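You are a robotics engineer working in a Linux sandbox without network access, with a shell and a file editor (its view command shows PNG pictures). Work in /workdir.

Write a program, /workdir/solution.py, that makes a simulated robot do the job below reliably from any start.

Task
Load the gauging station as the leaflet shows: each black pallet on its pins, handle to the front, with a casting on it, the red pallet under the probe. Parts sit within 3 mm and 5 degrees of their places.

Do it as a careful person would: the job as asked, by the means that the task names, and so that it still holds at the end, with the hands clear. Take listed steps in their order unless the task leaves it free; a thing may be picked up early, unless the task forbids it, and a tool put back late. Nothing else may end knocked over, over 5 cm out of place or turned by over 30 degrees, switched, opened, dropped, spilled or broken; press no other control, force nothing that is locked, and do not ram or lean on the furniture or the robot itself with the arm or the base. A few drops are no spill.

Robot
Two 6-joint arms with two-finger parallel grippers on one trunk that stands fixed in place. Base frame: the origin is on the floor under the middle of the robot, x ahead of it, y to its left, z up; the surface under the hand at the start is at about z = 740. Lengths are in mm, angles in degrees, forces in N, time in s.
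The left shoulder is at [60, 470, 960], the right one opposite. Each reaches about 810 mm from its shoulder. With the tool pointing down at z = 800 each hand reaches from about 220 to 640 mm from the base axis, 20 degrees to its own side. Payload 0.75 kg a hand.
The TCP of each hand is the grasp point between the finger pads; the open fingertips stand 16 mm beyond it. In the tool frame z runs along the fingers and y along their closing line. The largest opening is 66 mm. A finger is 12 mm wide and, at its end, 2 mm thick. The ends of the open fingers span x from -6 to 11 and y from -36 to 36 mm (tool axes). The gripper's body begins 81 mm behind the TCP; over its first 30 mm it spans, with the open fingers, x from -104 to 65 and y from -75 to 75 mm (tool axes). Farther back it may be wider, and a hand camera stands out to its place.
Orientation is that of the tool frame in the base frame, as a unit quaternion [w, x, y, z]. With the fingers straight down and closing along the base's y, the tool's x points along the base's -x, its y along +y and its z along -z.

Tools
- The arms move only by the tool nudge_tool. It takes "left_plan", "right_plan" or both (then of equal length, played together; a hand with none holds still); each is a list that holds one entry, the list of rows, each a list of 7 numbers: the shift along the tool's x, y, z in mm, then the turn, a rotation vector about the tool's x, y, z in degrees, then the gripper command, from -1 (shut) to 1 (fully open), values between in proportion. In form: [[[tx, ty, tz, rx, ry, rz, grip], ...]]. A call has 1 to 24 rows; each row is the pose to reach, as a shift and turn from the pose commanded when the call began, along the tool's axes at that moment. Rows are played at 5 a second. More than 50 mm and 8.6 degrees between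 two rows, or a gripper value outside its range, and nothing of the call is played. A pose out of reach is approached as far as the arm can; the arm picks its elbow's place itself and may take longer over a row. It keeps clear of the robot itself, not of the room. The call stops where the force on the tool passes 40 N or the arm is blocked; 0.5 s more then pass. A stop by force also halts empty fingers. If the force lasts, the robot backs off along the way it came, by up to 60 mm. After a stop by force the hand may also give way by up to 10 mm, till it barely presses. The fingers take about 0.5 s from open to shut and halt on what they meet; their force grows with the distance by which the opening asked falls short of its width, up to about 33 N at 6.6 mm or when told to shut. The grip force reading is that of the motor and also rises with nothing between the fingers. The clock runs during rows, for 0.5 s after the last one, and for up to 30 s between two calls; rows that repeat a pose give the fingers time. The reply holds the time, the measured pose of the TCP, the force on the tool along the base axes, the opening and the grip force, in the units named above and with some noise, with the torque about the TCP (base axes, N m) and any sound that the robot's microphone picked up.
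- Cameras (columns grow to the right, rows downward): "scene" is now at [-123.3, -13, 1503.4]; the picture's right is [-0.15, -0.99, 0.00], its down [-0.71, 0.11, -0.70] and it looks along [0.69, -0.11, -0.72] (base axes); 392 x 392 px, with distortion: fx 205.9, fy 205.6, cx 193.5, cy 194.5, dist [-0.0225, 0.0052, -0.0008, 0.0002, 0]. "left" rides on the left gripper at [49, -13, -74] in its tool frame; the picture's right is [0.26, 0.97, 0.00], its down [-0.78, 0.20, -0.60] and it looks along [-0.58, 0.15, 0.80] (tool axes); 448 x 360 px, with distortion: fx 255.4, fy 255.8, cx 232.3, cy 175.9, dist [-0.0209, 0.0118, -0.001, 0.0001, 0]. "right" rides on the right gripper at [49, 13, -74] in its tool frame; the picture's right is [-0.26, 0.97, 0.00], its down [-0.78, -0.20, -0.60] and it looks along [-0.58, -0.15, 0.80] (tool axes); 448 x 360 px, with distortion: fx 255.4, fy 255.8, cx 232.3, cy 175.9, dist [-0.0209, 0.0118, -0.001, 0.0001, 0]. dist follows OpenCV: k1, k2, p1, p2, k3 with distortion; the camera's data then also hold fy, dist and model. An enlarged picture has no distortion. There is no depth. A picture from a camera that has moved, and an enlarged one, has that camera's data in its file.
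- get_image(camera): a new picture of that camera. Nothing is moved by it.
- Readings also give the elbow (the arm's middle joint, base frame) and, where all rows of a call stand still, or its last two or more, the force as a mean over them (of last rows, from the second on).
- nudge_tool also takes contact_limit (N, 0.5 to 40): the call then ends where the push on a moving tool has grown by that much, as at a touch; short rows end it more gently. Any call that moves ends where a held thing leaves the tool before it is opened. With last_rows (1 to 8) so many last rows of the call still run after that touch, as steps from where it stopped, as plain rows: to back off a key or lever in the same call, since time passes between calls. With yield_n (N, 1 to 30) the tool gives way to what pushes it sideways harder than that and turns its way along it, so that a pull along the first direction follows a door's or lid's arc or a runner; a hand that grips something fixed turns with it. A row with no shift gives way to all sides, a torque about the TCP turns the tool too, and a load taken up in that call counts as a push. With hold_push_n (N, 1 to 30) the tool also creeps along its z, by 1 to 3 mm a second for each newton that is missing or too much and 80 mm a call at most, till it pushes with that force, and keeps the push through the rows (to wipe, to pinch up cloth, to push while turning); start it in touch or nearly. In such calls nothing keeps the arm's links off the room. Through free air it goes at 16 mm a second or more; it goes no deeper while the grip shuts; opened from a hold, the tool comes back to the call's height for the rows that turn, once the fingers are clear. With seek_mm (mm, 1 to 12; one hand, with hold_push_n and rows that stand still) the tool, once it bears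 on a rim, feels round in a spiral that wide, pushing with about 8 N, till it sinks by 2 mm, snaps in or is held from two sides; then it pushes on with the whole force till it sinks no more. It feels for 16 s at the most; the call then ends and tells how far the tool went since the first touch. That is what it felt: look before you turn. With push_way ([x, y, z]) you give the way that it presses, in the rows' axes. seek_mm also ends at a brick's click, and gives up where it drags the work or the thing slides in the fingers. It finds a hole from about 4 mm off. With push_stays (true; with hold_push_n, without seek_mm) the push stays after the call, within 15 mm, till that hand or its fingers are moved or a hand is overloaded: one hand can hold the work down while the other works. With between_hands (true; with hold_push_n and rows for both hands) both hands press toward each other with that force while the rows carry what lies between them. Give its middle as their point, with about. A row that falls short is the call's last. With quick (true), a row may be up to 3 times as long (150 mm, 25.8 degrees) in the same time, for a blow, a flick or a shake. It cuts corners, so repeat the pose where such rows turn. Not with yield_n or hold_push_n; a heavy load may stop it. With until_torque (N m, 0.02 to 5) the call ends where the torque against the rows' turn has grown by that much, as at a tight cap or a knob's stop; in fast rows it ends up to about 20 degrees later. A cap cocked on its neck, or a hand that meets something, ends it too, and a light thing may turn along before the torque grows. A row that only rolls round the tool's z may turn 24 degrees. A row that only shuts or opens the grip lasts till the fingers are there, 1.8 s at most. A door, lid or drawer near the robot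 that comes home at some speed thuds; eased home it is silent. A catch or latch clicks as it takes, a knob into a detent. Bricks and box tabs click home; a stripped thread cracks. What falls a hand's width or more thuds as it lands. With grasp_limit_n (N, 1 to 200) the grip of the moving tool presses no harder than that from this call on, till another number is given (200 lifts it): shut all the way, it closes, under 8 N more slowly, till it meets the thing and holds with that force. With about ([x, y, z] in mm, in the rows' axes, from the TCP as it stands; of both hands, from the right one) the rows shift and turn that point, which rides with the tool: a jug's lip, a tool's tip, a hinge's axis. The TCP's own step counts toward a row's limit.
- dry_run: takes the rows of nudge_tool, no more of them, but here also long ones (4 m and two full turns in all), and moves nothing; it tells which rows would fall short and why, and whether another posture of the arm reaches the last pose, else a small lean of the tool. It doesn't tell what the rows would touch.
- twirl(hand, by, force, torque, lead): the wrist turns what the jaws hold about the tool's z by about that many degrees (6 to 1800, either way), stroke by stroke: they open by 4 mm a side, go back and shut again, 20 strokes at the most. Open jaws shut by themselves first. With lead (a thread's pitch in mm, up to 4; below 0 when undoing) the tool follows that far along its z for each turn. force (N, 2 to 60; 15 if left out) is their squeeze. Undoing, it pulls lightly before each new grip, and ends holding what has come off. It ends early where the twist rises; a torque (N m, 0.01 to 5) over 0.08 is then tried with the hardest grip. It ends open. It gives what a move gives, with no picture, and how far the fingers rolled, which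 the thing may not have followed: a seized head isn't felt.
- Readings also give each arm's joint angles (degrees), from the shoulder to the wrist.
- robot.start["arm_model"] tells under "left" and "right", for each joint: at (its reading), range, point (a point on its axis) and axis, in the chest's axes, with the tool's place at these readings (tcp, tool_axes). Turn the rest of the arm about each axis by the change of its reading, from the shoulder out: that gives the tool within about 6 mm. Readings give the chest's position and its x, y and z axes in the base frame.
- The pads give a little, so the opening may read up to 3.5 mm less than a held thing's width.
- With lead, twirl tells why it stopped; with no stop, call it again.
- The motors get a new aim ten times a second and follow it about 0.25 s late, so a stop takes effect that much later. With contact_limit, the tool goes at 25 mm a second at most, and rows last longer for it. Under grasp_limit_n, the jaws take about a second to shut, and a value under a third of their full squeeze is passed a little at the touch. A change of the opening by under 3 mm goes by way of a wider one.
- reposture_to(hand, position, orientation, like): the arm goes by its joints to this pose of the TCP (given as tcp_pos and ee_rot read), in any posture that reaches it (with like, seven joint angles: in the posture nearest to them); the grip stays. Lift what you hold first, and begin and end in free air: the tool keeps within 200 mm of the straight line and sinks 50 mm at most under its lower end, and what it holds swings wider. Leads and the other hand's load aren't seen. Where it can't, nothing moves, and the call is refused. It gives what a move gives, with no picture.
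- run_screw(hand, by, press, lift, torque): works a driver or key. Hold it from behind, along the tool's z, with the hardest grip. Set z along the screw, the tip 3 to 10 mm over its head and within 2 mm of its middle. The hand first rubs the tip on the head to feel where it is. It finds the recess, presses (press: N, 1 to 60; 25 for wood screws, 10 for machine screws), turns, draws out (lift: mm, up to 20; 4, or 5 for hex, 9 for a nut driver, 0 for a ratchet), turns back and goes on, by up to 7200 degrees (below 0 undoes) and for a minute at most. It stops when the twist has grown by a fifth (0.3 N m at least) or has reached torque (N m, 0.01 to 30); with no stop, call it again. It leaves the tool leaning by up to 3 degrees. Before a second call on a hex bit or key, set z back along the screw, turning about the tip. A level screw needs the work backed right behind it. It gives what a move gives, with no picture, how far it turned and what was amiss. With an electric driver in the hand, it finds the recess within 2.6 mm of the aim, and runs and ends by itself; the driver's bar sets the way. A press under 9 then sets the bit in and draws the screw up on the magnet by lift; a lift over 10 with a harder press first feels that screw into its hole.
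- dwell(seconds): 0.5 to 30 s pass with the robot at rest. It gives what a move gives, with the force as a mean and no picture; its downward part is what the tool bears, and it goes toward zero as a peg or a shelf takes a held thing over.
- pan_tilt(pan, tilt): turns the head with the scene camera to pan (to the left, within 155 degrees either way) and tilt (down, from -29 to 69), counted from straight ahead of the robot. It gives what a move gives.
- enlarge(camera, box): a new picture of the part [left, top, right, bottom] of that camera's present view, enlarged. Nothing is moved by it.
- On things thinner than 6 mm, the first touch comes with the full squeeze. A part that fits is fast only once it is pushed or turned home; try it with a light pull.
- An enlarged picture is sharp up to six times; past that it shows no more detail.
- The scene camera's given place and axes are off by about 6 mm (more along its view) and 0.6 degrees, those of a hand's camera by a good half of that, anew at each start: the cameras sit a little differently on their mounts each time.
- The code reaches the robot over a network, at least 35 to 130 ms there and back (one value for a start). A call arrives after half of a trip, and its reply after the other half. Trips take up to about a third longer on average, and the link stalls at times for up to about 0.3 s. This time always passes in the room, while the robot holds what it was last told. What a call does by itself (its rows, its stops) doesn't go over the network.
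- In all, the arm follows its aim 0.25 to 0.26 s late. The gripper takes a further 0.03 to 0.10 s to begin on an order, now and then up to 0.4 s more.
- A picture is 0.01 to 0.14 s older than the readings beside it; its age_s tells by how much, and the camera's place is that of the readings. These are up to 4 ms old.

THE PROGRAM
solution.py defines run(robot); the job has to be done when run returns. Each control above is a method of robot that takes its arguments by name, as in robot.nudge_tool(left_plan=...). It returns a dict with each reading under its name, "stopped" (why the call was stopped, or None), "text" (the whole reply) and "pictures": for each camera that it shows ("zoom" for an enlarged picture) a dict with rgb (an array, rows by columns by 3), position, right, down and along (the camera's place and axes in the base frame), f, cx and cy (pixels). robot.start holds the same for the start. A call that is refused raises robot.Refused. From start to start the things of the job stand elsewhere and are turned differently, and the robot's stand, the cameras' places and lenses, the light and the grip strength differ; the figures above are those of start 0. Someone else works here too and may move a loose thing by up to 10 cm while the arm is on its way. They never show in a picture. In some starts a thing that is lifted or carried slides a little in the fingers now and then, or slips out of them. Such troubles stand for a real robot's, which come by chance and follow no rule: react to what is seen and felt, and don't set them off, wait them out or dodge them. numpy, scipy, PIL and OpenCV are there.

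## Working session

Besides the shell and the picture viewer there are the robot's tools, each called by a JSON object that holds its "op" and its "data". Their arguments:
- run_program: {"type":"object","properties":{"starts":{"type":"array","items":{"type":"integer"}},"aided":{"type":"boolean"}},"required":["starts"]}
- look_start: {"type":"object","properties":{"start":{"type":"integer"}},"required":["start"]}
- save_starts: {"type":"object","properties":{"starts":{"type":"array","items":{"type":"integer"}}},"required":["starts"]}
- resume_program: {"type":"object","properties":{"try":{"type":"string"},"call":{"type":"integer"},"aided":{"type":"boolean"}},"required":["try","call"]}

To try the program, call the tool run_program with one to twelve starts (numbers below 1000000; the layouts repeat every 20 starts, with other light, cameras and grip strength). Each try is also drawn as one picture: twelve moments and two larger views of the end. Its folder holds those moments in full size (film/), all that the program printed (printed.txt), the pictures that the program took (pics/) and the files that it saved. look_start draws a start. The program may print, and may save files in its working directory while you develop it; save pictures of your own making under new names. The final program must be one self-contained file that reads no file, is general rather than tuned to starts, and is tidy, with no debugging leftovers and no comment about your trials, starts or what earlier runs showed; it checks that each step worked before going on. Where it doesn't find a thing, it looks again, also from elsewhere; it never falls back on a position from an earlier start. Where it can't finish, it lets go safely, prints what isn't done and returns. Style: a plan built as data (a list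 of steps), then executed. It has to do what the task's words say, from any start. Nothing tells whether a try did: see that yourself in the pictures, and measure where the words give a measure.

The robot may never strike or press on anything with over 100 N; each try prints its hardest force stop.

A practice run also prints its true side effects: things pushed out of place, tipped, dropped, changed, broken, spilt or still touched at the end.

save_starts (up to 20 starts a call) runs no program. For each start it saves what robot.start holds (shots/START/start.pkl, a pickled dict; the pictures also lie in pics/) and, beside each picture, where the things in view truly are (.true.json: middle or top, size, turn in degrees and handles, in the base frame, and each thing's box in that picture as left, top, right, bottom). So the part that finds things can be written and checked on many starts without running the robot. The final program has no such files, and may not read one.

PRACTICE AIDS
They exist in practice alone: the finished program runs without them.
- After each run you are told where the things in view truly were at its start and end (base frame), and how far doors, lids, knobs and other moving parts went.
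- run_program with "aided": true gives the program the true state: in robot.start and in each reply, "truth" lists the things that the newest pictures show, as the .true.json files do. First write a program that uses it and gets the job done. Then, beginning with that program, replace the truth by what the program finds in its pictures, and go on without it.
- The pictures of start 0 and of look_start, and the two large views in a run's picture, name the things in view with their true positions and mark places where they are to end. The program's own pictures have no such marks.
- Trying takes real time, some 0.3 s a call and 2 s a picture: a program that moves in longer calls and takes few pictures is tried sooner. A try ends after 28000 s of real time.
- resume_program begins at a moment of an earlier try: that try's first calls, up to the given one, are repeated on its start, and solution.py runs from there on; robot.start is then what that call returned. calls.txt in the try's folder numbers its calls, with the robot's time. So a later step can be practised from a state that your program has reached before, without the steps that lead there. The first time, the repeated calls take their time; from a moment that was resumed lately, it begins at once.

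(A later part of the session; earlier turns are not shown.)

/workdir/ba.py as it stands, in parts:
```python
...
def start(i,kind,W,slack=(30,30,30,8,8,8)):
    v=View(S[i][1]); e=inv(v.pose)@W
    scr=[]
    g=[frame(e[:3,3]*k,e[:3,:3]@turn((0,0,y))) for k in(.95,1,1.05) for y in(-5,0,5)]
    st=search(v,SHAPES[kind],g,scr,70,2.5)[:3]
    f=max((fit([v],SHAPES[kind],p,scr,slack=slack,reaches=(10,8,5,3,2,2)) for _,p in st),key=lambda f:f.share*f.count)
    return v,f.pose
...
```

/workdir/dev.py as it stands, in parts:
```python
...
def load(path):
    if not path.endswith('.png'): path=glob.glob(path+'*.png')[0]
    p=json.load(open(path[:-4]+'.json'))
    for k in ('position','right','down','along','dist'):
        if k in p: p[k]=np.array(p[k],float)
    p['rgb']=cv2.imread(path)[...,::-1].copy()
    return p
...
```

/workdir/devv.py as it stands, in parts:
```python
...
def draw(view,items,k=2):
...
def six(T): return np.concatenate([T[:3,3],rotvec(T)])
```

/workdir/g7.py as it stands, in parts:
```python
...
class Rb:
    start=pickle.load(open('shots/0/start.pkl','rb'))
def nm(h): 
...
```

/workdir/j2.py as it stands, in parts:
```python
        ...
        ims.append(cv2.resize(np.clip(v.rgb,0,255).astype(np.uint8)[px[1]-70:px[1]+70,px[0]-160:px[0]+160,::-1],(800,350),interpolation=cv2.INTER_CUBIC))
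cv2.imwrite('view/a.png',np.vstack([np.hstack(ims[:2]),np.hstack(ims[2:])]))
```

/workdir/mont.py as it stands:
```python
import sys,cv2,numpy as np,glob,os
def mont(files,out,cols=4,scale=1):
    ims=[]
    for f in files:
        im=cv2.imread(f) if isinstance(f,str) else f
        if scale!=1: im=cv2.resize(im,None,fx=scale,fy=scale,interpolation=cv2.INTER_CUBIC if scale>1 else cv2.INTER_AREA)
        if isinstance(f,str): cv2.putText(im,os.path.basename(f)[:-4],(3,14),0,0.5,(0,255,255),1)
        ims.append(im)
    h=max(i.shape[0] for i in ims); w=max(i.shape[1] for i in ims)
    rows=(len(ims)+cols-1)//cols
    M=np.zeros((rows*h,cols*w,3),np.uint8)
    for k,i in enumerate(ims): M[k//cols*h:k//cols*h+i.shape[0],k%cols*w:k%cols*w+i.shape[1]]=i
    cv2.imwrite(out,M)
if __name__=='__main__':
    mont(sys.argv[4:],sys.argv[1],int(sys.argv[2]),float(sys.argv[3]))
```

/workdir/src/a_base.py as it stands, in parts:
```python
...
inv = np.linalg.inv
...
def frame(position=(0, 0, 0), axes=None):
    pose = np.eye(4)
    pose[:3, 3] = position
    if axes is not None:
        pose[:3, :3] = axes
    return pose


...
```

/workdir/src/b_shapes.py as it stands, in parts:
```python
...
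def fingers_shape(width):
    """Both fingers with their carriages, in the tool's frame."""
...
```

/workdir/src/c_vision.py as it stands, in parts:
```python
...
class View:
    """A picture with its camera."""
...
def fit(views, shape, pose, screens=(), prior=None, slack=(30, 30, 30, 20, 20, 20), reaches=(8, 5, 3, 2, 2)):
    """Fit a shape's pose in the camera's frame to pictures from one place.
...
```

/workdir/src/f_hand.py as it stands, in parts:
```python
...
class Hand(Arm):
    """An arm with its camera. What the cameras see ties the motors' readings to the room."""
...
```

{"op": "run_program", "data": {"starts": [700,701,702,703,704,705,706,707,708,709,710,711]}}

```text
start 700: the program ran to its end; ended at 814 s after 381 calls; force stops 0; side effects: none; picture: runs/055_start700/film.png
truly, at the start (base frame, mm): small pallet middle [343.0, 215.0, 757.0], turned 179.0 degrees; small casting middle [399.0, -23.0, 754.0], turned -115.0 degrees; small pallet middle [577.0, 264.0, 757.0], turned 145.0 degrees; small casting middle [379.0, -119.0, 754.0], turned -56.0 degrees; small pallet middle [376.0, -473.0, 757.0], turned 34.0 degrees; small casting middle [383.0, -214.0, 754.0], turned -39.0 degrees; small master pallet middle [560.0, -468.0, 759.0], turned 88.0 degrees; casting tray middle [380.0, -119.0, 747.0], turned -90.0 degrees
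truly, at the end (base frame, mm): small pallet middle [536.0, -65.0, 819.0], turned -90.0 degrees; small casting middle [560.0, 35.0, 834.0], turned -150.0 degrees; small pallet middle [536.0, 35.0, 819.0], turned -90.0 degrees; small casting middle [560.0, -65.0, 834.0], turned -31.0 degrees; small pallet middle [536.0, -165.0, 819.0], turned -90.0 degrees; small casting middle [560.0, -165.0, 834.0], turned -32.0 degrees; small master pallet middle [560.0, -334.0, 779.0], turned 0.0 degrees
The station is loaded.

start 701: the program ran to its end; ended at 714 s after 339 calls; force stops 0; side effects: none; picture: runs/055_start701/film.png
truly, at the start (base frame, mm): small pallet middle [253.0, 131.0, 757.0], turned -163.0 degrees; small casting middle [268.0, -90.0, 754.0], turned -71.0 degrees; small pallet middle [423.0, 218.0, 757.0], turned 152.0 degrees; small casting middle [268.0, -185.0, 754.0], turned -54.0 degrees; small pallet middle [246.0, -444.0, 757.0], turned 1.0 degrees; small casting middle [276.0, -280.0, 754.0], turned -37.0 degrees; small master pallet middle [442.0, -527.0, 759.0], turned 63.0 degrees; casting tray middle [268.0, -185.0, 747.0], turned -88.0 degrees; leaflet middle [681.0, 61.0, 873.0], turned -81.0 degrees
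truly, at the end (base frame, mm): small pallet middle [436.0, -65.0, 819.0], turned -91.0 degrees; small casting middle [460.0, 34.0, 834.0], turned 150.0 degrees; small pallet middle [436.0, 35.0, 819.0], turned -90.0 degrees; small casting middle [459.0, -65.0, 834.0], turned -90.0 degrees; small pallet middle [436.0, -165.0, 819.0], turned -90.0 degrees; small casting middle [459.0, -165.0, 834.0], turned -31.0 degrees; small master pallet middle [460.0, -334.0, 779.0], turned 0.0 degrees
The station is loaded.

start 702: the program ran to its end; ended at 686 s after 326 calls; force stops 0; side effects: none; picture: runs/055_start702/film.png
truly, at the start (base frame, mm): small pallet middle [321.0, 175.0, 757.0], turned 176.0 degrees; small casting middle [325.0, -50.0, 754.0], turned -148.0 degrees; small pallet middle [510.0, 210.0, 757.0], turned 176.0 degrees; small casting middle [329.0, -160.0, 754.0], turned -52.0 degrees; small pallet middle [360.0, -468.0, 757.0], turned 29.0 degrees; small casting middle [340.0, -254.0, 754.0], turned -35.0 degrees; small master pallet middle [607.0, -471.0, 759.0], turned 80.0 degrees; casting tray middle [329.0, -160.0, 747.0], turned -86.0 degrees
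truly, at the end (base frame, mm): small pallet middle [486.0, -65.0, 819.0], turned -90.0 degrees; small casting middle [511.0, 35.0, 834.0], turned -150.0 degrees; small pallet middle [486.0, 35.0, 819.0], turned -90.0 degrees; small casting middle [510.0, -65.0, 834.0], turned -30.0 degrees; small pallet middle [486.0, -165.0, 819.0], turned -90.0 degrees; small casting middle [510.0, -165.0, 834.0], turned -30.0 degrees; small master pallet middle [510.0, -334.0, 779.0], turned 0.0 degrees
The station is loaded.

start 703: the program ran to its end; ended at 712 s after 326 calls; force stops 0; side effects: none; picture: runs/055_start703/film.png
truly, at the start (base frame, mm): small pallet middle [250.0, 403.0, 757.0], turned -175.0 degrees; small casting middle [294.0, 145.0, 754.0], turned -81.0 degrees; small pallet middle [412.0, 428.0, 757.0], turned 179.0 degrees; small casting middle [277.0, 52.0, 754.0], turned -64.0 degrees; small pallet middle [255.0, -199.0, 757.0], turned 10.0 degrees; small casting middle [256.0, -53.0, 754.0], turned -89.0 degrees; small master pallet middle [409.0, -321.0, 759.0], turned -67.0 degrees; casting tray middle [277.0, 52.0, 747.0], turned -98.0 degrees
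truly, at the end (base frame, mm): small pallet middle [436.0, 135.0, 819.0], turned -90.0 degrees; small casting middle [460.0, 235.0, 834.0], turned -90.0 degrees; small pallet middle [436.0, 235.0, 819.0], turned -90.0 degrees; small casting middle [460.0, 135.0, 834.0], turned -90.0 degrees; small pallet middle [436.0, 35.0, 819.0], turned -90.0 degrees; small casting middle [460.0, 34.0, 834.0], turned -151.0 degrees; small master pallet middle [460.0, -134.0, 779.0], turned 0.0 degrees
The right arm was stopped: stopped in row 9 (right hand): the held thing left the tool; the commanded pose is now the measured one
For the black pallet in the right nest: the black pallet has slipped out of the fingers.
The station is loaded.

start 704: the program ran to its end; ended at 766 s after 347 calls; force stops 0; side effects: none; picture: runs/055_start704/film.png
truly, at the start (base frame, mm): small pallet middle [273.0, 176.0, 757.0], turned 177.0 degrees; small casting middle [255.0, -106.0, 754.0], turned -66.0 degrees; small pallet middle [402.0, 198.0, 757.0], turned 175.0 degrees; small casting middle [263.0, -201.0, 754.0], turned -49.0 degrees; small pallet middle [321.0, -493.0, 757.0], turned -6.0 degrees; small casting middle [279.0, -295.0, 754.0], turned -32.0 degrees; small master pallet middle [521.0, -512.0, 759.0], turned -127.0 degrees; casting tray middle [263.0, -201.0, 747.0], turned -83.0 degrees
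truly, at the end (base frame, mm): small pallet middle [436.0, -65.0, 819.0], turned -90.0 degrees; small casting middle [461.0, 35.0, 834.0], turned -150.0 degrees; small pallet middle [436.0, 35.0, 819.0], turned -89.0 degrees; small casting middle [460.0, -65.0, 834.0], turned 150.0 degrees; small pallet middle [436.0, -165.0, 819.0], turned -90.0 degrees; small casting middle [460.0, -165.0, 834.0], turned -30.0 degrees; small master pallet middle [460.0, -334.0, 779.0], turned 1.0 degrees
The right arm was stopped: stopped in row 9 (right hand): the held thing left the tool; the commanded pose is now the measured one
For the black pallet in the right nest: the black pallet has slipped out of the fingers.
For the black pallet in the left nest: the left hand doesn't see the black pallet.
The station is loaded.

start 705: the program ran to its end; ended at 703 s after 311 calls; force stops 0; side effects: none; picture: runs/055_start705/film.png
truly, at the start (base frame, mm): small pallet middle [283.0, 367.0, 757.0], turned -178.0 degrees; small casting middle [284.0, 151.0, 754.0], turned -77.0 degrees; small pallet middle [493.0, 353.0, 757.0], turned 175.0 degrees; small casting middle [289.0, 52.0, 754.0], turned 7.0 degrees; small pallet middle [320.0, -332.0, 757.0], turned 19.0 degrees; small casting middle [262.0, -55.0, 754.0], turned -117.0 degrees; small master pallet middle [497.0, -340.0, 759.0], turned -92.0 degrees; casting tray middle [273.0, 57.0, 747.0], turned -94.0 degrees; leaflet middle [696.0, 154.0, 873.0], turned -84.0 degrees
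truly, at the end (base frame, mm): small pallet middle [436.0, 185.0, 819.0], turned -90.0 degrees; small casting middle [461.0, 185.0, 834.0], turned -90.0 degrees; small pallet middle [436.0, 85.0, 819.0], turned -90.0 degrees; small casting middle [460.0, 85.0, 834.0], turned 30.0 degrees; small pallet middle [436.0, -15.0, 819.0], turned -90.0 degrees; small casting middle [460.0, -15.0, 834.0], turned 150.0 degrees; small master pallet middle [460.0, -184.0, 779.0], turned 1.0 degrees
The station is loaded.

start 706: the program ran to its end; ended at 726 s after 334 calls; force stops 0; side effects: none; picture: runs/055_start706/film.png
truly, at the start (base frame, mm): small pallet middle [353.0, 290.0, 757.0], turned -167.0 degrees; small casting middle [404.0, 54.0, 754.0], turned -77.0 degrees; small pallet middle [518.0, 412.0, 757.0], turned 163.0 degrees; small casting middle [394.0, -41.0, 754.0], turned -60.0 degrees; small pallet middle [363.0, -331.0, 757.0], turned 19.0 degrees; small casting middle [391.0, -136.0, 754.0], turned -43.0 degrees; small master pallet middle [528.0, -348.0, 759.0], turned -11.0 degrees; casting tray middle [394.0, -41.0, 747.0], turned -94.0 degrees
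truly, at the end (base frame, mm): small pallet middle [536.0, 85.0, 819.0], turned -90.0 degrees; small casting middle [561.0, 185.0, 834.0], turned -90.0 degrees; small pallet middle [536.0, 185.0, 819.0], turned -90.0 degrees; small casting middle [560.0, 85.0, 834.0], turned -29.0 degrees; small pallet middle [536.0, -15.0, 819.0], turned -90.0 degrees; small casting middle [561.0, -15.0, 834.0], turned 30.0 degrees; small master pallet middle [560.0, -184.0, 779.0], turned 0.0 degrees
The station is loaded.

start 707: the program ran to its end; ended at 733 s after 331 calls; force stops 0; side effects: none; picture: runs/055_start707/film.png
truly, at the start (base frame, mm): small pallet middle [249.0, 173.0, 757.0], turned -171.0 degrees; small casting middle [275.0, -26.0, 754.0], turned -68.0 degrees; small pallet middle [439.0, 296.0, 757.0], turned 159.0 degrees; small casting middle [279.0, -121.0, 754.0], turned -51.0 degrees; small pallet middle [281.0, -370.0, 757.0], turned -2.0 degrees; small casting middle [292.0, -215.0, 754.0], turned -34.0 degrees; small master pallet middle [450.0, -431.0, 759.0], turned -113.0 degrees; casting tray middle [279.0, -121.0, 747.0], turned -85.0 degrees
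truly, at the end (base frame, mm): small pallet middle [436.0, -15.0, 819.0], turned -90.0 degrees; small casting middle [460.0, 85.0, 834.0], turned -30.0 degrees; small pallet middle [436.0, 85.0, 819.0], turned -90.0 degrees; small casting middle [460.0, -15.0, 834.0], turned -30.0 degrees; small pallet middle [436.0, -115.0, 819.0], turned -90.0 degrees; small casting middle [460.0, -115.0, 834.0], turned -30.0 degrees; small master pallet middle [460.0, -284.0, 779.0], turned 0.0 degrees
The station is loaded.

start 708: the program ran to its end; ended at 625 s after 297 calls; force stops 0; side effects: none; picture: runs/055_start708/film.png
truly, at the start (base frame, mm): small pallet middle [367.0, 331.0, 757.0], turned -175.0 degrees; small casting middle [364.0, -33.0, 754.0], turned -62.0 degrees; small pallet middle [596.0, 321.0, 757.0], turned -3.0 degrees; small casting middle [378.0, -127.0, 754.0], turned -45.0 degrees; small pallet middle [368.0, -405.0, 757.0], turned -13.0 degrees; small casting middle [400.0, -220.0, 754.0], turned -28.0 degrees; small master pallet middle [507.0, -445.0, 759.0], turned 18.0 degrees; casting tray middle [378.0, -127.0, 747.0], turned -79.0 degrees
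truly, at the end (base frame, mm): small pallet middle [536.0, 35.0, 819.0], turned -90.0 degrees; small casting middle [561.0, 135.0, 834.0], turned -30.0 degrees; small pallet middle [536.0, 135.0, 819.0], turned -90.0 degrees; small casting middle [561.0, 35.0, 834.0], turned 30.0 degrees; small pallet middle [536.0, -65.0, 819.0], turned -90.0 degrees; small casting middle [560.0, -65.0, 834.0], turned -30.0 degrees; small master pallet middle [560.0, -234.0, 779.0], turned 0.0 degrees
The station is loaded.

start 709: the program ran to its end; ended at 677 s after 298 calls; force stops 0; side effects: none; picture: runs/055_start709/film.png
truly, at the start (base frame, mm): small pallet middle [259.0, 307.0, 757.0], turned 178.0 degrees; small casting middle [274.0, 12.0, 754.0], turned -69.0 degrees; small pallet middle [473.0, 335.0, 757.0], turned 180.0 degrees; small casting middle [294.0, -73.0, 754.0], turned -9.0 degrees; small pallet middle [294.0, -344.0, 757.0], turned 29.0 degrees; small casting middle [286.0, -177.0, 754.0], turned -35.0 degrees; small master pallet middle [521.0, -386.0, 759.0], turned -96.0 degrees; casting tray middle [276.0, -83.0, 747.0], turned -86.0 degrees
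truly, at the end (base frame, mm): small pallet middle [436.0, 35.0, 819.0], turned -90.0 degrees; small casting middle [460.0, 134.0, 834.0], turned -90.0 degrees; small pallet middle [436.0, 135.0, 819.0], turned -90.0 degrees; small casting middle [460.0, 35.0, 834.0], turned 30.0 degrees; small pallet middle [436.0, -65.0, 819.0], turned -90.0 degrees; small casting middle [460.0, -65.0, 834.0], turned -30.0 degrees; small master pallet middle [460.0, -234.0, 779.0], turned 0.0 degrees
The station is loaded.

start 710: the program ran to its end; ended at 843 s after 392 calls; force stops 0; side effects: none; picture: runs/055_start710/film.png
truly, at the start (base frame, mm): small pallet middle [417.0, 384.0, 757.0], turned 178.0 degrees; small casting middle [457.0, 227.0, 754.0], turned -87.0 degrees; small pallet middle [609.0, 417.0, 757.0], turned 160.0 degrees; small casting middle [430.0, 135.0, 754.0], turned -70.0 degrees; small pallet middle [425.0, -260.0, 757.0], turned -4.0 degrees; small casting middle [411.0, 42.0, 754.0], turned -53.0 degrees; small master pallet middle [591.0, -332.0, 759.0], turned 85.0 degrees; casting tray middle [430.0, 135.0, 747.0], turned -104.0 degrees
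truly, at the end (base frame, mm): small pallet middle [586.0, 85.0, 819.0], turned -91.0 degrees; small casting middle [610.0, 185.0, 834.0], turned -90.0 degrees; small pallet middle [586.0, 185.0, 819.0], turned -90.0 degrees; small casting middle [611.0, 85.0, 834.0], turned -90.0 degrees; small pallet middle [586.0, -15.0, 819.0], turned -90.0 degrees; small casting middle [610.0, -15.0, 834.0], turned -90.0 degrees; small master pallet middle [610.0, -184.0, 779.0], turned 0.0 degrees
The station is loaded.

start 711: the program ran to its end; ended at 754 s after 365 calls; force stops 0; side effects: none; picture: runs/055_start711/film.png
truly, at the start (base frame, mm): small pallet middle [252.0, 345.0, 757.0], turned 173.0 degrees; small casting middle [272.0, 145.0, 754.0], turned -69.0 degrees; small pallet middle [444.0, 413.0, 757.0], turned 86.0 degrees; small casting middle [292.0, 47.0, 754.0], turned 27.0 degrees; small pallet middle [299.0, -212.0, 757.0], turned 28.0 degrees; small casting middle [283.0, -45.0, 754.0], turned -35.0 degrees; small master pallet middle [471.0, -317.0, 759.0], turned 152.0 degrees; casting tray middle [273.0, 50.0, 747.0], turned -86.0 degrees
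truly, at the end (base frame, mm): small pallet middle [436.0, 135.0, 819.0], turned -90.0 degrees; small casting middle [461.0, 235.0, 834.0], turned -90.0 degrees; small pallet middle [436.0, 235.0, 819.0], turned -90.0 degrees; small casting middle [460.0, 135.0, 834.0], turned 30.0 degrees; small pallet middle [436.0, 35.0, 819.0], turned -90.0 degrees; small casting middle [460.0, 35.0, 834.0], turned -30.0 degrees; small master pallet middle [460.0, -134.0, 779.0], turned 0.0 degrees
For the black pallet in the right nest: the right hand doesn't see the black pallet.
The left arm was stopped: stopped in row 9 (left hand): the held thing left the tool; the commanded pose is now the measured one
For the black pallet in the left nest: the black pallet has slipped out of the fingers.
The station is loaded.
```

{"op": "run_program", "data": {"starts": [712,713,714,715,716,717,718,719,9013,40211,77702,512345]}}

```text
start 712: the program ran to its end; ended at 779 s after 333 calls; force stops 0; side effects: none; picture: runs/056_start712/film.png
truly, at the start (base frame, mm): small pallet middle [278.0, 259.0, 757.0], turned -173.0 degrees; small casting middle [308.0, -25.0, 754.0], turned -71.0 degrees; small pallet middle [440.0, 308.0, 757.0], turned -17.0 degrees; small casting middle [281.0, -132.0, 754.0], turned -64.0 degrees; small pallet middle [247.0, -407.0, 757.0], turned 0.0 degrees; small casting middle [271.0, -227.0, 754.0], turned -47.0 degrees; small master pallet middle [452.0, -388.0, 759.0], turned 50.0 degrees; casting tray middle [281.0, -132.0, 747.0], turned -98.0 degrees; leaflet middle [741.0, 21.0, 873.0], turned -94.0 degrees
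truly, at the end (base frame, mm): small pallet middle [436.0, 35.0, 819.0], turned -90.0 degrees; small casting middle [460.0, 135.0, 834.0], turned -30.0 degrees; small pallet middle [436.0, 135.0, 819.0], turned -90.0 degrees; small casting middle [460.0, 34.0, 834.0], turned 30.0 degrees; small pallet middle [436.0, -65.0, 819.0], turned -90.0 degrees; small casting middle [460.0, -65.0, 834.0], turned 90.0 degrees; small master pallet middle [460.0, -234.0, 779.0], turned 0.0 degrees
The station is loaded.

start 713: the program ran to its end; ended at 727 s after 324 calls; force stops 0; side effects: none; picture: runs/056_start713/film.png
truly, at the start (base frame, mm): small pallet middle [264.0, 312.0, 757.0], turned -161.0 degrees; small casting middle [272.0, 76.0, 754.0], turned -69.0 degrees; small pallet middle [409.0, 340.0, 757.0], turned 13.0 degrees; small casting middle [275.0, -19.0, 754.0], turned -52.0 degrees; small pallet middle [279.0, -334.0, 757.0], turned 10.0 degrees; small casting middle [287.0, -113.0, 754.0], turned -35.0 degrees; small master pallet middle [448.0, -413.0, 759.0], turned -106.0 degrees; casting tray middle [275.0, -19.0, 747.0], turned -86.0 degrees; leaflet middle [725.0, -5.0, 873.0], turned -90.0 degrees
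truly, at the end (base frame, mm): small pallet middle [436.0, 35.0, 819.0], turned -90.0 degrees; small casting middle [460.0, 135.0, 834.0], turned -90.0 degrees; small pallet middle [436.0, 135.0, 819.0], turned -90.0 degrees; small casting middle [461.0, 35.0, 834.0], turned -92.0 degrees; small pallet middle [436.0, -65.0, 819.0], turned -90.0 degrees; small casting middle [460.0, -65.0, 834.0], turned -30.0 degrees; small master pallet middle [460.0, -234.0, 779.0], turned 0.0 degrees
The station is loaded.

start 714: the program ran to its end; ended at 896 s after 383 calls; force stops 0; side effects: none; picture: runs/056_start714/film.png
truly, at the start (base frame, mm): small pallet middle [371.0, 272.0, 757.0], turned -174.0 degrees; small casting middle [395.0, -30.0, 754.0], turned -74.0 degrees; small pallet middle [562.0, 264.0, 757.0], turned 160.0 degrees; small casting middle [389.0, -125.0, 754.0], turned -57.0 degrees; small pallet middle [368.0, -417.0, 757.0], turned 4.0 degrees; small casting middle [394.0, -229.0, 754.0], turned 56.0 degrees; small master pallet middle [540.0, -451.0, 759.0], turned -122.0 degrees; casting tray middle [389.0, -125.0, 747.0], turned -91.0 degrees
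truly, at the end (base frame, mm): small pallet middle [536.0, 85.0, 819.0], turned -90.0 degrees; small casting middle [561.0, 85.0, 834.0], turned -90.0 degrees; small pallet middle [536.0, -15.0, 819.0], turned -90.0 degrees; small casting middle [561.0, -15.0, 834.0], turned 30.0 degrees; small pallet middle [536.0, -115.0, 819.0], turned -90.0 degrees; small casting middle [560.0, -115.0, 834.0], turned 90.0 degrees; small master pallet middle [560.0, -284.0, 779.0], turned 0.0 degrees
For the black pallet in the middle nest: the fingers don't close rightly on the black pallet.
For the black pallet in the middle nest: the fingers don't close rightly on the black pallet.
For the black pallet in the left nest: the left hand doesn't see the black pallet.
The station is loaded.

start 715: the program ran to its end; ended at 875 s after 395 calls; force stops 0; side effects: none; picture: runs/056_start715/film.png
truly, at the start (base frame, mm): small pallet middle [368.0, 434.0, 757.0], turned -176.0 degrees; small casting middle [365.0, 220.0, 754.0], turned -75.0 degrees; small pallet middle [510.0, 415.0, 757.0], turned 154.0 degrees; small casting middle [358.0, 125.0, 754.0], turned -58.0 degrees; small pallet middle [373.0, -244.0, 757.0], turned -10.0 degrees; small casting middle [358.0, 30.0, 754.0], turned -41.0 degrees; small master pallet middle [570.0, -311.0, 759.0], turned 149.0 degrees; casting tray middle [358.0, 125.0, 747.0], turned -92.0 degrees
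truly, at the end (base frame, mm): small pallet middle [536.0, 235.0, 819.0], turned -90.0 degrees; small casting middle [560.0, 235.0, 834.0], turned -90.0 degrees; small pallet middle [536.0, 135.0, 819.0], turned -90.0 degrees; small casting middle [560.0, 135.0, 834.0], turned -90.0 degrees; small pallet middle [536.0, 35.0, 819.0], turned -90.0 degrees; small casting middle [560.0, 35.0, 834.0], turned -30.0 degrees; small master pallet middle [560.0, -134.0, 779.0], turned 0.0 degrees
The right arm was stopped: stopped in row 11 (right hand): the held thing left the tool; the commanded pose is now the measured one
For the black pallet in the right nest: the black pallet has slipped out of the fingers.
For the casting in the left nest: the left hand doesn't see the casting.
The station is loaded.

start 716: the program ran to its end; ended at 696 s after 299 calls; force stops 0; side effects: none; picture: runs/056_start716/film.png
truly, at the start (base frame, mm): small pallet middle [246.0, 151.0, 757.0], turned -176.0 degrees; small casting middle [291.0, -27.0, 754.0], turned -79.0 degrees; small pallet middle [468.0, 291.0, 757.0], turned 17.0 degrees; small casting middle [277.0, -121.0, 754.0], turned -62.0 degrees; small pallet middle [346.0, -456.0, 757.0], turned -14.0 degrees; small casting middle [271.0, -216.0, 754.0], turned -45.0 degrees; small master pallet middle [542.0, -477.0, 759.0], turned 166.0 degrees; casting tray middle [277.0, -121.0, 747.0], turned -96.0 degrees
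truly, at the end (base frame, mm): small pallet middle [436.0, -15.0, 819.0], turned -90.0 degrees; small casting middle [460.0, 85.0, 834.0], turned -29.0 degrees; small pallet middle [436.0, 85.0, 819.0], turned -90.0 degrees; small casting middle [460.0, -15.0, 834.0], turned -30.0 degrees; small pallet middle [436.0, -115.0, 819.0], turned -90.0 degrees; small casting middle [460.0, -115.0, 834.0], turned -30.0 degrees; small master pallet middle [460.0, -284.0, 779.0], turned 0.0 degrees
The station is loaded.

start 717: the program ran to its end; ended at 825 s after 358 calls; force stops 0; side effects: none; picture: runs/056_start717/film.png
truly, at the start (base frame, mm): small pallet middle [395.0, 351.0, 757.0], turned -174.0 degrees; small casting middle [395.0, 18.0, 754.0], turned -74.0 degrees; small pallet middle [600.0, 382.0, 757.0], turned 179.0 degrees; small casting middle [408.0, -75.0, 754.0], turned 152.0 degrees; small pallet middle [414.0, -337.0, 757.0], turned 13.0 degrees; small casting middle [393.0, -172.0, 754.0], turned -40.0 degrees; small master pallet middle [579.0, -338.0, 759.0], turned -74.0 degrees; casting tray middle [390.0, -77.0, 747.0], turned -91.0 degrees
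truly, at the end (base frame, mm): small pallet middle [586.0, 85.0, 819.0], turned -90.0 degrees; small casting middle [611.0, 85.0, 834.0], turned -150.0 degrees; small pallet middle [586.0, 185.0, 819.0], turned -90.0 degrees; small casting middle [610.0, 185.0, 834.0], turned -150.0 degrees; small pallet middle [586.0, -15.0, 819.0], turned -90.0 degrees; small casting middle [611.0, -15.0, 834.0], turned 30.0 degrees; small master pallet middle [610.0, -184.0, 779.0], turned 0.0 degrees
For the red pallet under the probe: the right hand doesn't see the red pallet.
The station is loaded.

start 718: the program ran to its end; ended at 909 s after 413 calls; force stops 0; side effects: none; picture: runs/056_start718/film.png
truly, at the start (base frame, mm): small pallet middle [304.0, 273.0, 757.0], turned -177.0 degrees; small casting middle [355.0, 18.0, 754.0], turned -78.0 degrees; small pallet middle [520.0, 259.0, 757.0], turned 174.0 degrees; small casting middle [343.0, -77.0, 754.0], turned -61.0 degrees; small pallet middle [308.0, -385.0, 757.0], turned -2.0 degrees; small casting middle [328.0, -158.0, 754.0], turned 78.0 degrees; small master pallet middle [428.0, -442.0, 759.0], turned -174.0 degrees; casting tray middle [343.0, -77.0, 747.0], turned -95.0 degrees
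truly, at the end (base frame, mm): small pallet middle [486.0, 85.0, 819.0], turned -90.0 degrees; small casting middle [510.0, 85.0, 834.0], turned -90.0 degrees; small pallet middle [486.0, -15.0, 819.0], turned -90.0 degrees; small casting middle [510.0, -15.0, 834.0], turned 30.0 degrees; small pallet middle [486.0, -115.0, 819.0], turned -90.0 degrees; small casting middle [510.0, -115.0, 834.0], turned 90.0 degrees; small master pallet middle [510.0, -284.0, 779.0], turned 0.0 degrees
For the black pallet in the right nest: the right hand doesn't see the black pallet.
The right arm was stopped: stopped in row 12 (right hand): the held thing left the tool; the commanded pose is now the measured one
For the red pallet under the probe: the red pallet has slipped out of the fingers.
The right arm was stopped: stopped in row 22 (right hand): the held thing left the tool; the commanded pose is now the measured one
For the red pallet under the probe: the red pallet has slipped out of the fingers.
The right arm was stopped: stopped in row 12 (right hand): the held thing left the tool; the commanded pose is now the measured one
For the red pallet under the probe: the red pallet has slipped out of the fingers.
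The station is loaded.

start 719: the program ran to its end; ended at 862 s after 382 calls; force stops 0; side effects: none; picture: runs/056_start719/film.png
truly, at the start (base frame, mm): small pallet middle [368.0, 232.0, 757.0], turned -169.0 degrees; small casting middle [359.0, -11.0, 754.0], turned -76.0 degrees; small pallet middle [582.0, 332.0, 757.0], turned 152.0 degrees; small casting middle [349.0, -106.0, 754.0], turned -59.0 degrees; small pallet middle [411.0, -383.0, 757.0], turned 16.0 degrees; small casting middle [347.0, -201.0, 754.0], turned -42.0 degrees; small master pallet middle [593.0, -390.0, 759.0], turned -71.0 degrees; casting tray middle [349.0, -106.0, 747.0], turned -93.0 degrees
truly, at the end (base frame, mm): small pallet middle [536.0, 35.0, 819.0], turned -90.0 degrees; small casting middle [560.0, 135.0, 834.0], turned -30.0 degrees; small pallet middle [536.0, 135.0, 819.0], turned -90.0 degrees; small casting middle [560.0, 35.0, 834.0], turned -30.0 degrees; small pallet middle [536.0, -65.0, 819.0], turned -90.0 degrees; small casting middle [560.0, -65.0, 834.0], turned -31.0 degrees; small master pallet middle [560.0, -234.0, 779.0], turned 0.0 degrees
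The right arm was stopped: stopped in row 12 (right hand): the held thing left the tool; the commanded pose is now the measured one
For the black pallet in the right nest: the black pallet has slipped out of the fingers.
The right arm was stopped: stopped in row 6 (right hand): the held thing left the tool; the commanded pose is now the measured one
For the red pallet under the probe: the red pallet has slipped out of the fingers.
The station is loaded.

start 9013: the program ran to its end; ended at 738 s after 322 calls; force stops 0; side effects: none; picture: runs/056_start9013/film.png
truly, at the start (base frame, mm): small pallet middle [264.0, 312.0, 757.0], turned -161.0 degrees; small casting middle [272.0, 76.0, 754.0], turned -69.0 degrees; small pallet middle [409.0, 340.0, 757.0], turned 13.0 degrees; small casting middle [275.0, -19.0, 754.0], turned -52.0 degrees; small pallet middle [279.0, -334.0, 757.0], turned 10.0 degrees; small casting middle [287.0, -113.0, 754.0], turned -35.0 degrees; small master pallet middle [448.0, -413.0, 759.0], turned -106.0 degrees; casting tray middle [275.0, -19.0, 747.0], turned -86.0 degrees
truly, at the end (base frame, mm): small pallet middle [436.0, 35.0, 819.0], turned -90.0 degrees; small casting middle [460.0, 135.0, 834.0], turned -90.0 degrees; small pallet middle [436.0, 135.0, 819.0], turned -90.0 degrees; small casting middle [460.0, 35.0, 834.0], turned -91.0 degrees; small pallet middle [436.0, -65.0, 819.0], turned -90.0 degrees; small casting middle [460.0, -65.0, 834.0], turned -30.0 degrees; small master pallet middle [460.0, -234.0, 779.0], turned 0.0 degrees
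The station is loaded.

start 40211: the program ran to its end; ended at 800 s after 346 calls; force stops 0; side effects: none; picture: runs/056_start40211/film.png
truly, at the start (base frame, mm): small pallet middle [252.0, 345.0, 757.0], turned 173.0 degrees; small casting middle [272.0, 145.0, 754.0], turned -69.0 degrees; small pallet middle [444.0, 413.0, 757.0], turned 86.0 degrees; small casting middle [292.0, 47.0, 754.0], turned 27.0 degrees; small pallet middle [299.0, -212.0, 757.0], turned 28.0 degrees; small casting middle [283.0, -45.0, 754.0], turned -35.0 degrees; small master pallet middle [471.0, -317.0, 759.0], turned 152.0 degrees; casting tray middle [273.0, 50.0, 747.0], turned -86.0 degrees; leaflet middle [693.0, 208.0, 873.0], turned -74.0 degrees
truly, at the end (base frame, mm): small pallet middle [436.0, 135.0, 819.0], turned -90.0 degrees; small casting middle [460.0, 234.0, 834.0], turned -90.0 degrees; small pallet middle [436.0, 235.0, 819.0], turned -90.0 degrees; small casting middle [461.0, 135.0, 834.0], turned 30.0 degrees; small pallet middle [436.0, 35.0, 819.0], turned -90.0 degrees; small casting middle [460.0, 35.0, 834.0], turned -29.0 degrees; small master pallet middle [460.0, -134.0, 779.0], turned 0.0 degrees
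For the black pallet in the right nest: the right hand doesn't see the black pallet.
The station is loaded.

start 77702: the program ran to its end; ended at 749 s after 325 calls; force stops 0; side effects: none; picture: runs/056_start77702/film.png
truly, at the start (base frame, mm): small pallet middle [321.0, 175.0, 757.0], turned 177.0 degrees; small casting middle [325.0, -50.0, 754.0], turned -148.0 degrees; small pallet middle [510.0, 210.0, 757.0], turned 176.0 degrees; small casting middle [329.0, -160.0, 754.0], turned -52.0 degrees; small pallet middle [360.0, -468.0, 757.0], turned 29.0 degrees; small casting middle [340.0, -254.0, 754.0], turned -35.0 degrees; small master pallet middle [607.0, -471.0, 759.0], turned 80.0 degrees; casting tray middle [329.0, -160.0, 747.0], turned -86.0 degrees
truly, at the end (base frame, mm): small pallet middle [486.0, -65.0, 819.0], turned -90.0 degrees; small casting middle [510.0, 35.0, 834.0], turned -150.0 degrees; small pallet middle [486.0, 35.0, 819.0], turned -90.0 degrees; small casting middle [510.0, -64.0, 834.0], turned -30.0 degrees; small pallet middle [486.0, -165.0, 819.0], turned -90.0 degrees; small casting middle [510.0, -164.0, 834.0], turned -30.0 degrees; small master pallet middle [510.0, -334.0, 779.0], turned 0.0 degrees
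The station is loaded.

start 512345: the program ran to its end; ended at 1648 s after 866 calls; force stops 0; side effects: none; picture: runs/056_start512345/film.png
truly, at the start (base frame, mm): small pallet middle [283.0, 367.0, 757.0], turned -178.0 degrees; small casting middle [284.0, 151.0, 754.0], turned -77.0 degrees; small pallet middle [493.0, 353.0, 757.0], turned 175.0 degrees; small casting middle [289.0, 52.0, 754.0], turned 7.0 degrees; small pallet middle [320.0, -332.0, 757.0], turned 19.0 degrees; small casting middle [262.0, -55.0, 754.0], turned -117.0 degrees; small master pallet middle [497.0, -340.0, 759.0], turned -92.0 degrees; casting tray middle [273.0, 57.0, 747.0], turned -94.0 degrees; leaflet middle [696.0, 154.0, 873.0], turned -84.0 degrees
truly, at the end (base frame, mm): small pallet middle [283.0, 367.0, 757.0], turned -178.0 degrees; small casting middle [284.0, 151.0, 754.0], turned -77.0 degrees; small pallet middle [493.0, 353.0, 757.0], turned 175.0 degrees; small casting middle [289.0, 52.0, 754.0], turned 7.0 degrees; small pallet middle [330.0, -314.0, 757.0], turned 20.0 degrees; small casting middle [262.0, -55.0, 754.0], turned -117.0 degrees; small master pallet middle [497.0, -340.0, 759.0], turned -92.0 degrees
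he right hand doesn't get round the black pallet.
For the black pallet in the right nest: the right hand doesn't get round the black pallet.
For the black pallet in the right nest: the right hand doesn't get round the black pallet.
For the black pallet in the right nest: the right hand doesn't get round the black pallet.
For the black pallet in the right nest: the right hand doesn't get round the black pallet.
For the black pallet in the right nest: the right hand doesn't get round the black pallet.
For the black pallet in the right nest: the right hand doesn't get round the black pallet.
For the black pallet in the right nest: the right hand doesn't get round the black pallet.
For the black pallet in the right nest: the right hand doesn't get round the black pallet.
For the black pallet in the right nest: the right hand doesn't get round the black pallet.
For the black pallet in the right nest: the right hand doesn't get round the black pallet.
For the black pallet in the right nest: the right hand doesn't get round the black pallet.
For the black pallet in the right nest: the right hand doesn't get round the black pallet.
For the black pallet in the right nest: the right hand doesn't get round the black pallet.
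For the black pallet in the right nest: the right hand doesn't get round the black pallet.
For the black pallet in the right nest: the right hand doesn't get round the black pallet.
For the black pallet in the right nest: the right hand doesn't get round the black pallet.
For the black pallet in the right nest: the right hand doesn't get round the black pallet.
For the black pallet in the right nest: the right hand doesn't get round the black pallet.
For the black pallet in the right nest: the right hand doesn't get round the black pallet.
For the black pallet in the right nest: the black pallet isn't where it was seen.
For the black pallet in the right nest: the right hand doesn't get round the black pallet.
For the black pallet in the right nest: the right hand doesn't get round the black pallet.
For the black pallet in the right nest: the right hand doesn't get round the black pallet.
For the black pallet in the right nest: the right hand doesn't get round the black pallet.
Not done: black pallet in the right nest.
Not done: black pallet in the middle nest.
Not done: black pallet in the left nest.
Not done: casting in the right nest.
Not done: casting in the middle nest.
Not done: casting in the left nest.
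Not done: red pallet under the probe.
```

```bash
cd /workdir; ls runs/056_start512345 | head; sort runs/056_start512345/printed.txt | uniq -c; head -12 runs/056_start512345/printed.txt; sed -n 1,50p runs/056_start512345/calls.txt | cut -c1-200
```

```text
calls.txt
film
film.png
pics
printed.txt
solution.py
      1 For the black pallet in the right nest: the black pallet isn't where it was seen.
     39 For the black pallet in the right nest: the right hand doesn't get round the black pallet.
      1 Not done: black pallet in the left nest.
      1 Not done: black pallet in the middle nest.
      1 Not done: black pallet in the right nest.
      1 Not done: casting in the left nest.
      1 Not done: casting in the middle nest.
      1 Not done: casting in the right nest.
      1 Not done: red pallet under the probe.
For the black pallet in the right nest: the right hand doesn't get round the black pallet.
For the black pallet in the right nest: the right hand doesn't get round the black pallet.
For the black pallet in the right nest: the right hand doesn't get round the black pallet.
For the black pallet in the right nest: the right hand doesn't get round the black pallet.
For the black pallet in the right nest: the right hand doesn't get round the black pallet.
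For the black pallet in the right nest: the right hand doesn't get round the black pallet.
For the black pallet in the right nest: the right hand doesn't get round the black pallet.
For the black pallet in the right nest: the right hand doesn't get round the black pallet.
For the black pallet in the right nest: the right hand doesn't get round the black pallet.
For the black pallet in the right nest: the right hand doesn't get round the black pallet.
For the black pallet in the right nest: the right hand doesn't get round the black pallet.
For the black pallet in the right nest: the right hand doesn't get round the black pallet.
1 4.2 s nudge_tool
2 4.3 s get_image
3 5.2 s reposture_to
4 9.6 s nudge_tool
5 9.6 s get_image
6 10.5 s reposture_to
7 11.6 s pan_tilt
8 11.7 s get_image
9 11.8 s enlarge
10 11.8 s enlarge
11 11.9 s enlarge
12 12.0 s enlarge
13 16.9 s get_image
14 17.0 s enlarge
15 17.1 s enlarge
16 17.1 s enlarge
17 17.2 s enlarge
18 43.3 s nudge_tool
19 43.3 s get_image
20 48.8 s nudge_tool
21 48.9 s get_image
22 49.0 s dry_run
23 51.2 s nudge_tool
24 53.4 s nudge_tool
25 55.4 s nudge_tool
26 57.4 s nudge_tool
27 59.4 s nudge_tool
28 60.1 s reposture_to
29 63.1 s nudge_tool
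30 68.6 s nudge_tool
31 69.5 s nudge_tool
32 70.4 s reposture_to
33 70.5 s get_image
34 70.6 s enlarge
35 70.8 s enlarge
36 70.9 s enlarge
37 70.9 s enlarge
38 83.9 s nudge_tool
39 88.1 s nudge_tool
40 88.2 s get_image
41 92.9 s nudge_tool
42 93.0 s get_image
43 93.1 s dry_run
44 95.3 s nudge_tool
45 97.5 s nudge_tool
46 99.5 s nudge_tool
47 101.5 s nudge_tool
48 103.5 s nudge_tool
49 104.2 s reposture_to
50 107.2 s nudge_tool
```

View /workdir/runs/056_start512345/film.png

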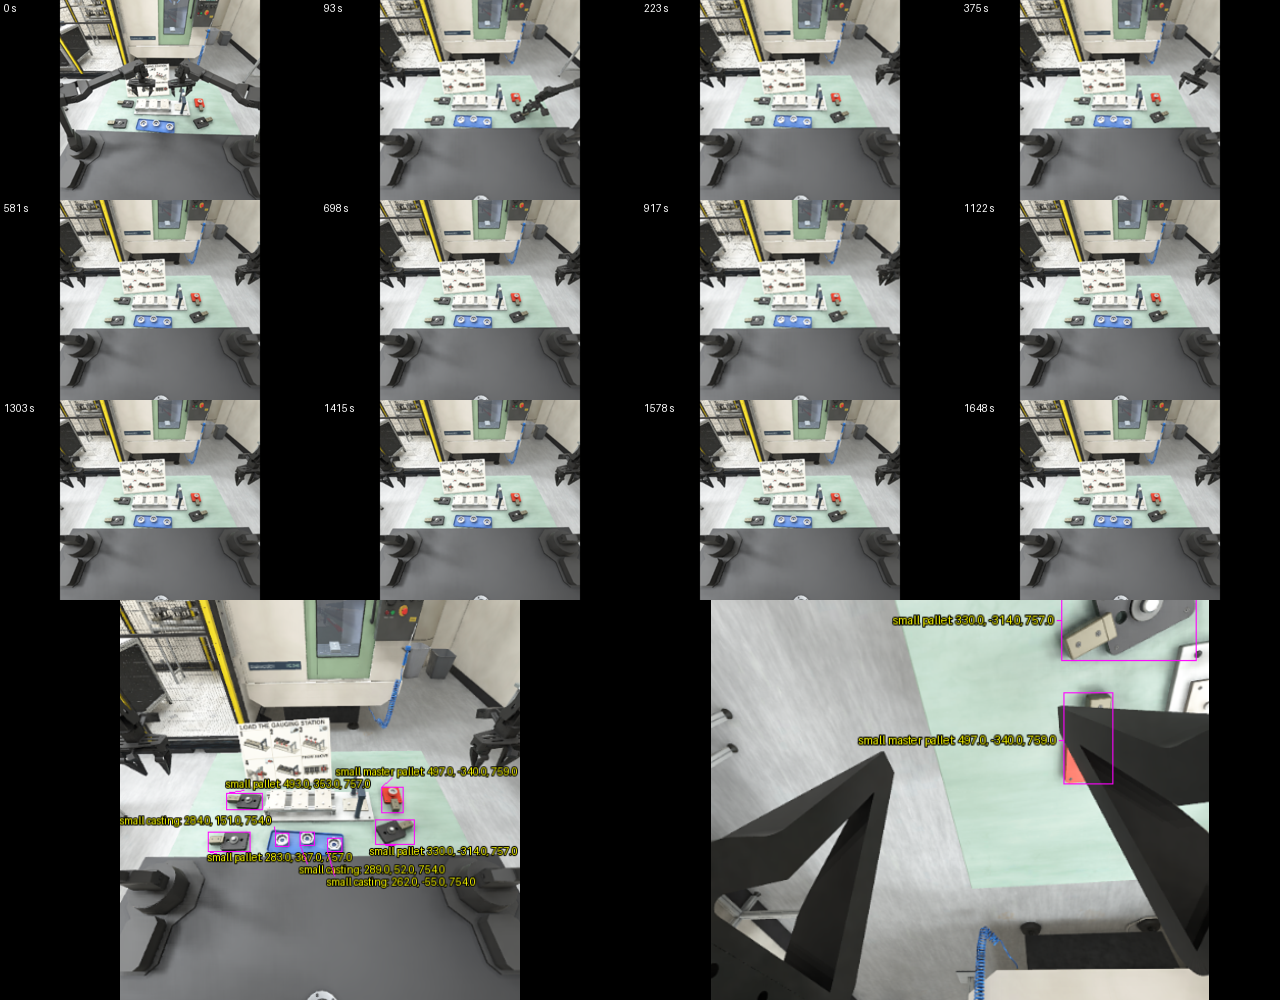

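```bash
cd /workdir && ls runs/056_start512345/pics | head -40; cat devv.py; cat runs/056_start512345/pics/005_right.json 2>/dev/null | head -30
```

```text
000_left.json
000_left.png
000_right.json
000_right.png
000_scene.json
000_scene.png
002_left.json
002_left.png
006_right.json
006_right.png
010_scene.json
010_scene.png
011_zoom.json
011_zoom.png
012_zoom.json
012_zoom.png
013_zoom.json
013_zoom.png
014_zoom.json
014_zoom.png
015_scene.json
015_scene.png
016_zoom.json
016_zoom.png
017_zoom.json
017_zoom.png
018_zoom.json
018_zoom.png
019_zoom.json
019_zoom.png
022_right.json
022_right.png
025_right.json
025_right.png
040_scene.json
040_scene.png
041_zoom.json
041_zoom.png
042_zoom.json
042_zoom.png
import json,glob,pickle,os,time
def note(*a): pass
def debug(*a,**k): pass
def keep_seek(*a): pass
def keep_search(*a): pass
LOG=[]; MOVES=[]
for f in sorted(glob.glob('/workdir/src/[a-y]_*.py')): exec(compile(open(f).read(),f,'exec'))
from dev import load,mont
from explib import q2R
np.set_printoptions(precision=2,suppress=True,linewidth=200)
def draw(view,items,k=2):
    im=cv2.resize(np.clip(view.rgb[...,::-1],0,255).astype(np.uint8),None,fx=k,fy=k,interpolation=cv2.INTER_CUBIC)
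    for it in items:
        shape,pose=it[:2]; screens=it[2] if len(it)>2 else ()
        e,px,n=edge_image(view,visible_edges(shape,pose,screens),pose)
        if not len(e): continue
        m,s=nearest_steps(view,e,px,n,2)
        for u,nn,mm,ss in zip(px,n,m,s):
            t=np.array([nn[1],-nn[0]])*1.2
            cv2.line(im,tuple((((u-t+.5)*k-.5)*16).round().astype(int)),tuple((((u+t+.5)*k-.5)*16).round().astype(int)),(0,255,0) if ss>0.008 and abs(mm)<1.3 else (255,0,255),1,cv2.LINE_AA,4)
    return im
def six(T): return np.concatenate([T[:3,3],rotvec(T)])
```

```bash
cd /workdir && grep -h calibrate runs/05[1-4]*/dbg.txt | awk '{print}' | cut -c1-110 | sort -k3 -n | head -20; grep -h calibrate runs/05[1-4]*/dbg.txt | wc -l
```

```text
left calibrate 0.9354838709677419 [-3.14 -1.35  0.61 -0.06 -0.06  0.1 ]
left calibrate 0.9516129032258065 [-7.6   1.92  4.04  0.03  0.05 -0.02]
left calibrate 0.967741935483871 [ 2.34 -0.71 -0.07 -0.09  0.06 -0.02]
left calibrate 0.967741935483871 [-0.59 -3.34 -0.74  0.11 -0.06 -0.08]
right calibrate 0.967741935483871 [ 2.86 -4.68 -1.22 -0.03  0.11  0.08]
right calibrate 0.967741935483871 [-0.87  3.59  5.13 -0.13  0.05  0.02]
right calibrate 0.967741935483871 [-1.73 -1.47 -3.61 -0.15  0.    0.27]
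right calibrate 0.967741935483871 [-1.85 -0.61 -1.94 -0.18 -0.04  0.18]
left calibrate 0.9838709677419355 [ 0.7   3.4  -0.15 -0.02 -0.04 -0.12]
left calibrate 0.9838709677419355 [ 0.71 -0.01  0.91  0.02 -0.05  0.03]
left calibrate 0.9838709677419355 [ 0.98  1.4  -4.63  0.07 -0.01 -0.11]
left calibrate 0.9838709677419355 [ 1.39  0.41 -0.6  -0.01 -0.04 -0.12]
left calibrate 0.9838709677419355 [ 1.73 -0.85 -6.43  0.17  0.08 -0.24]
left calibrate 0.9838709677419355 [ 2.8   2.43 -1.95 -0.04  0.04 -0.03]
left calibrate 0.9838709677419355 [ 8.12 -1.97 -2.64  0.2   0.06 -0.21]
left calibrate 0.9838709677419355 [-1.13 -0.36  2.53 -0.01  0.07 -0.05]
left calibrate 0.9838709677419355 [-1.27  0.41 -0.51 -0.11  0.01  0.07]
left calibrate 0.9838709677419355 [-2.81  0.22  1.1   0.13  0.01 -0.19]
left calibrate 0.9838709677419355 [-4.35  0.4  -0.4  -0.05 -0.06 -0.07]
left calibrate 0.9838709677419355 [-5.02  1.79  3.58  0.17 -0.03 -0.21]
88
```

```bash
cd /workdir && sed -n 1,30p dev.py; cat > k3.py <<'E'
from devv import *
import sys
D='runs/056_start512345/pics/'
S=pickle.load(open('shots/0/start.pkl','rb'))
class R: start=S
ims=[]
for name,f in (('left','002_left'),('right','006_right')):
    h=Hand(R,name); v=View(load(D+f+'.png')); told=inv(h.told_mount); shape=fingers_shape(66)
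    raw=View(load(D+f+'.png'))
    v.rgb=np.repeat(np.clip(v.rgb.max(axis=2,keepdims=True),40,95),3,axis=2)
    fits=[fit([v],shape,told@frame(o),prior=told,slack=(5,5,5,.2,.2,.2),reaches=(14,10,6,3,2)) for o in itertools.product((-4,4),repeat=3)]
    for x in fits: print(name,round(x.share,2),six(inv(x.pose)@told))
    b=max(fits,key=lambda r:r.share); ims.append(draw(raw,[(shape,b.pose)],1.5))
    if name=='right': ims.append(draw(v,[(shape,b.pose)],1.5)); ims.append(draw(View(load(D+'025_right.png')),[(shape,b.pose)],1.5))
cv2.imwrite('view/a.png',np.vstack([np.hstack(ims[:2]),np.hstack(ims[2:])]))
E
python3 k3.py
```

```text
import json,cv2,numpy as np,glob,pickle
from scipy.spatial.transform import Rotation as Rot
from mont import mont
np.set_printoptions(precision=2,suppress=True,linewidth=200)
def load(path):
    if not path.endswith('.png'): path=glob.glob(path+'*.png')[0]
    p=json.load(open(path[:-4]+'.json'))
    for k in ('position','right','down','along','dist'):
        if k in p: p[k]=np.array(p[k],float)
    p['rgb']=cv2.imread(path)[...,::-1].copy()
    return p
def proj(p,P):
    d=np.asarray(P,float)-p['position']; z=d@p['along']
    x=d@p['right']/z; y=d@p['down']/z
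    if 'dist' in p:
        k1,k2,p1,p2,k3=p['dist']; r=x*x+y*y; g=1+r*(k1+r*(k2+r*k3))
        x,y=x*g+2*p1*x*y+p2*(r+2*x*x),y*g+p1*(r+2*y*y)+2*p2*x*y
    return np.stack([p['cx']+p['f']*x,p['cy']+p.get('fy',p['f'])*y],-1)
def hit(p,u,v,z):
    d=p['along']+p['right']*(u-p['cx'])/p['f']+p['down']*(v-p['cy'])/p.get('fy',p['f'])
    return p['position']+d*(z-p['position'][2])/d[2]
def plot(series,title='',w=330,h=210):
    im=np.full((h,w,3),255,np.uint8); lo=min(np.min(s) for s in series); hi=max(np.max(s) for s in series)+1e-6
    for s,c in zip(series,[(255,0,0),(0,0,255),(0,160,0),(0,0,0)]):
        p=np.column_stack([10+np.arange(len(s))*(w-20)/(len(s)-1),h-10-(np.array(s)-lo)/(hi-lo)*(h-30)]).round().astype(np.int32)
        cv2.polylines(im,[p],False,c,1,cv2.LINE_AA)
        for u in p: cv2.circle(im,tuple(u),2,c,-1)
    cv2.putText(im,f'{title} {lo:.2f}..{hi:.2f}',(5,14),0,.45,(0,0,0),1); cv2.rectangle(im,(0,0),(w-1,h-1),(0,0,0)); return im
left 0.92 [ 1.13  0.02  1.1  -0.27 -0.03  0.63]
left 0.92 [ 1.13  0.02  1.09 -0.27 -0.03  0.63]
left 0.97 [ 3.08 -2.71 -4.95  0.13  0.01 -0.12]
left 0.97 [ 3.08 -2.69 -4.9   0.12  0.01 -0.11]
left 0.48 [-2.86  3.48  8.85 -0.02  0.02  0.02]
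left 0.24 [-4.93  3.37 -1.42  0.01 -0.   -0.01]
left 0.97 [ 3.08 -2.69 -4.91  0.12  0.01 -0.11]
left 0.97 [ 3.08 -2.71 -4.95  0.13  0.01 -0.12]
right 0.52 [ 1.03 -1.25 -2.19  0.03 -0.02  0.  ]
right 0.55 [ 0.53 -1.18 -5.46  0.08 -0.02 -0.05]
right 0.52 [ 1.01 -1.25 -2.43  0.05 -0.02 -0.02]
right 1.0 [ 0.18 -0.98 -7.59 -0.11 -0.03  0.22]
right 0.58 [-4.38  0.85  3.15  0.05 -0.   -0.04]
right 0.58 [-4.38  0.85  3.15  0.04 -0.   -0.04]
right 0.87 [-2.15 -3.88 -0.33  0.23 -0.02 -0.56]
right 0.87 [-2.15 -3.88 -0.34  0.22 -0.02 -0.56]
```

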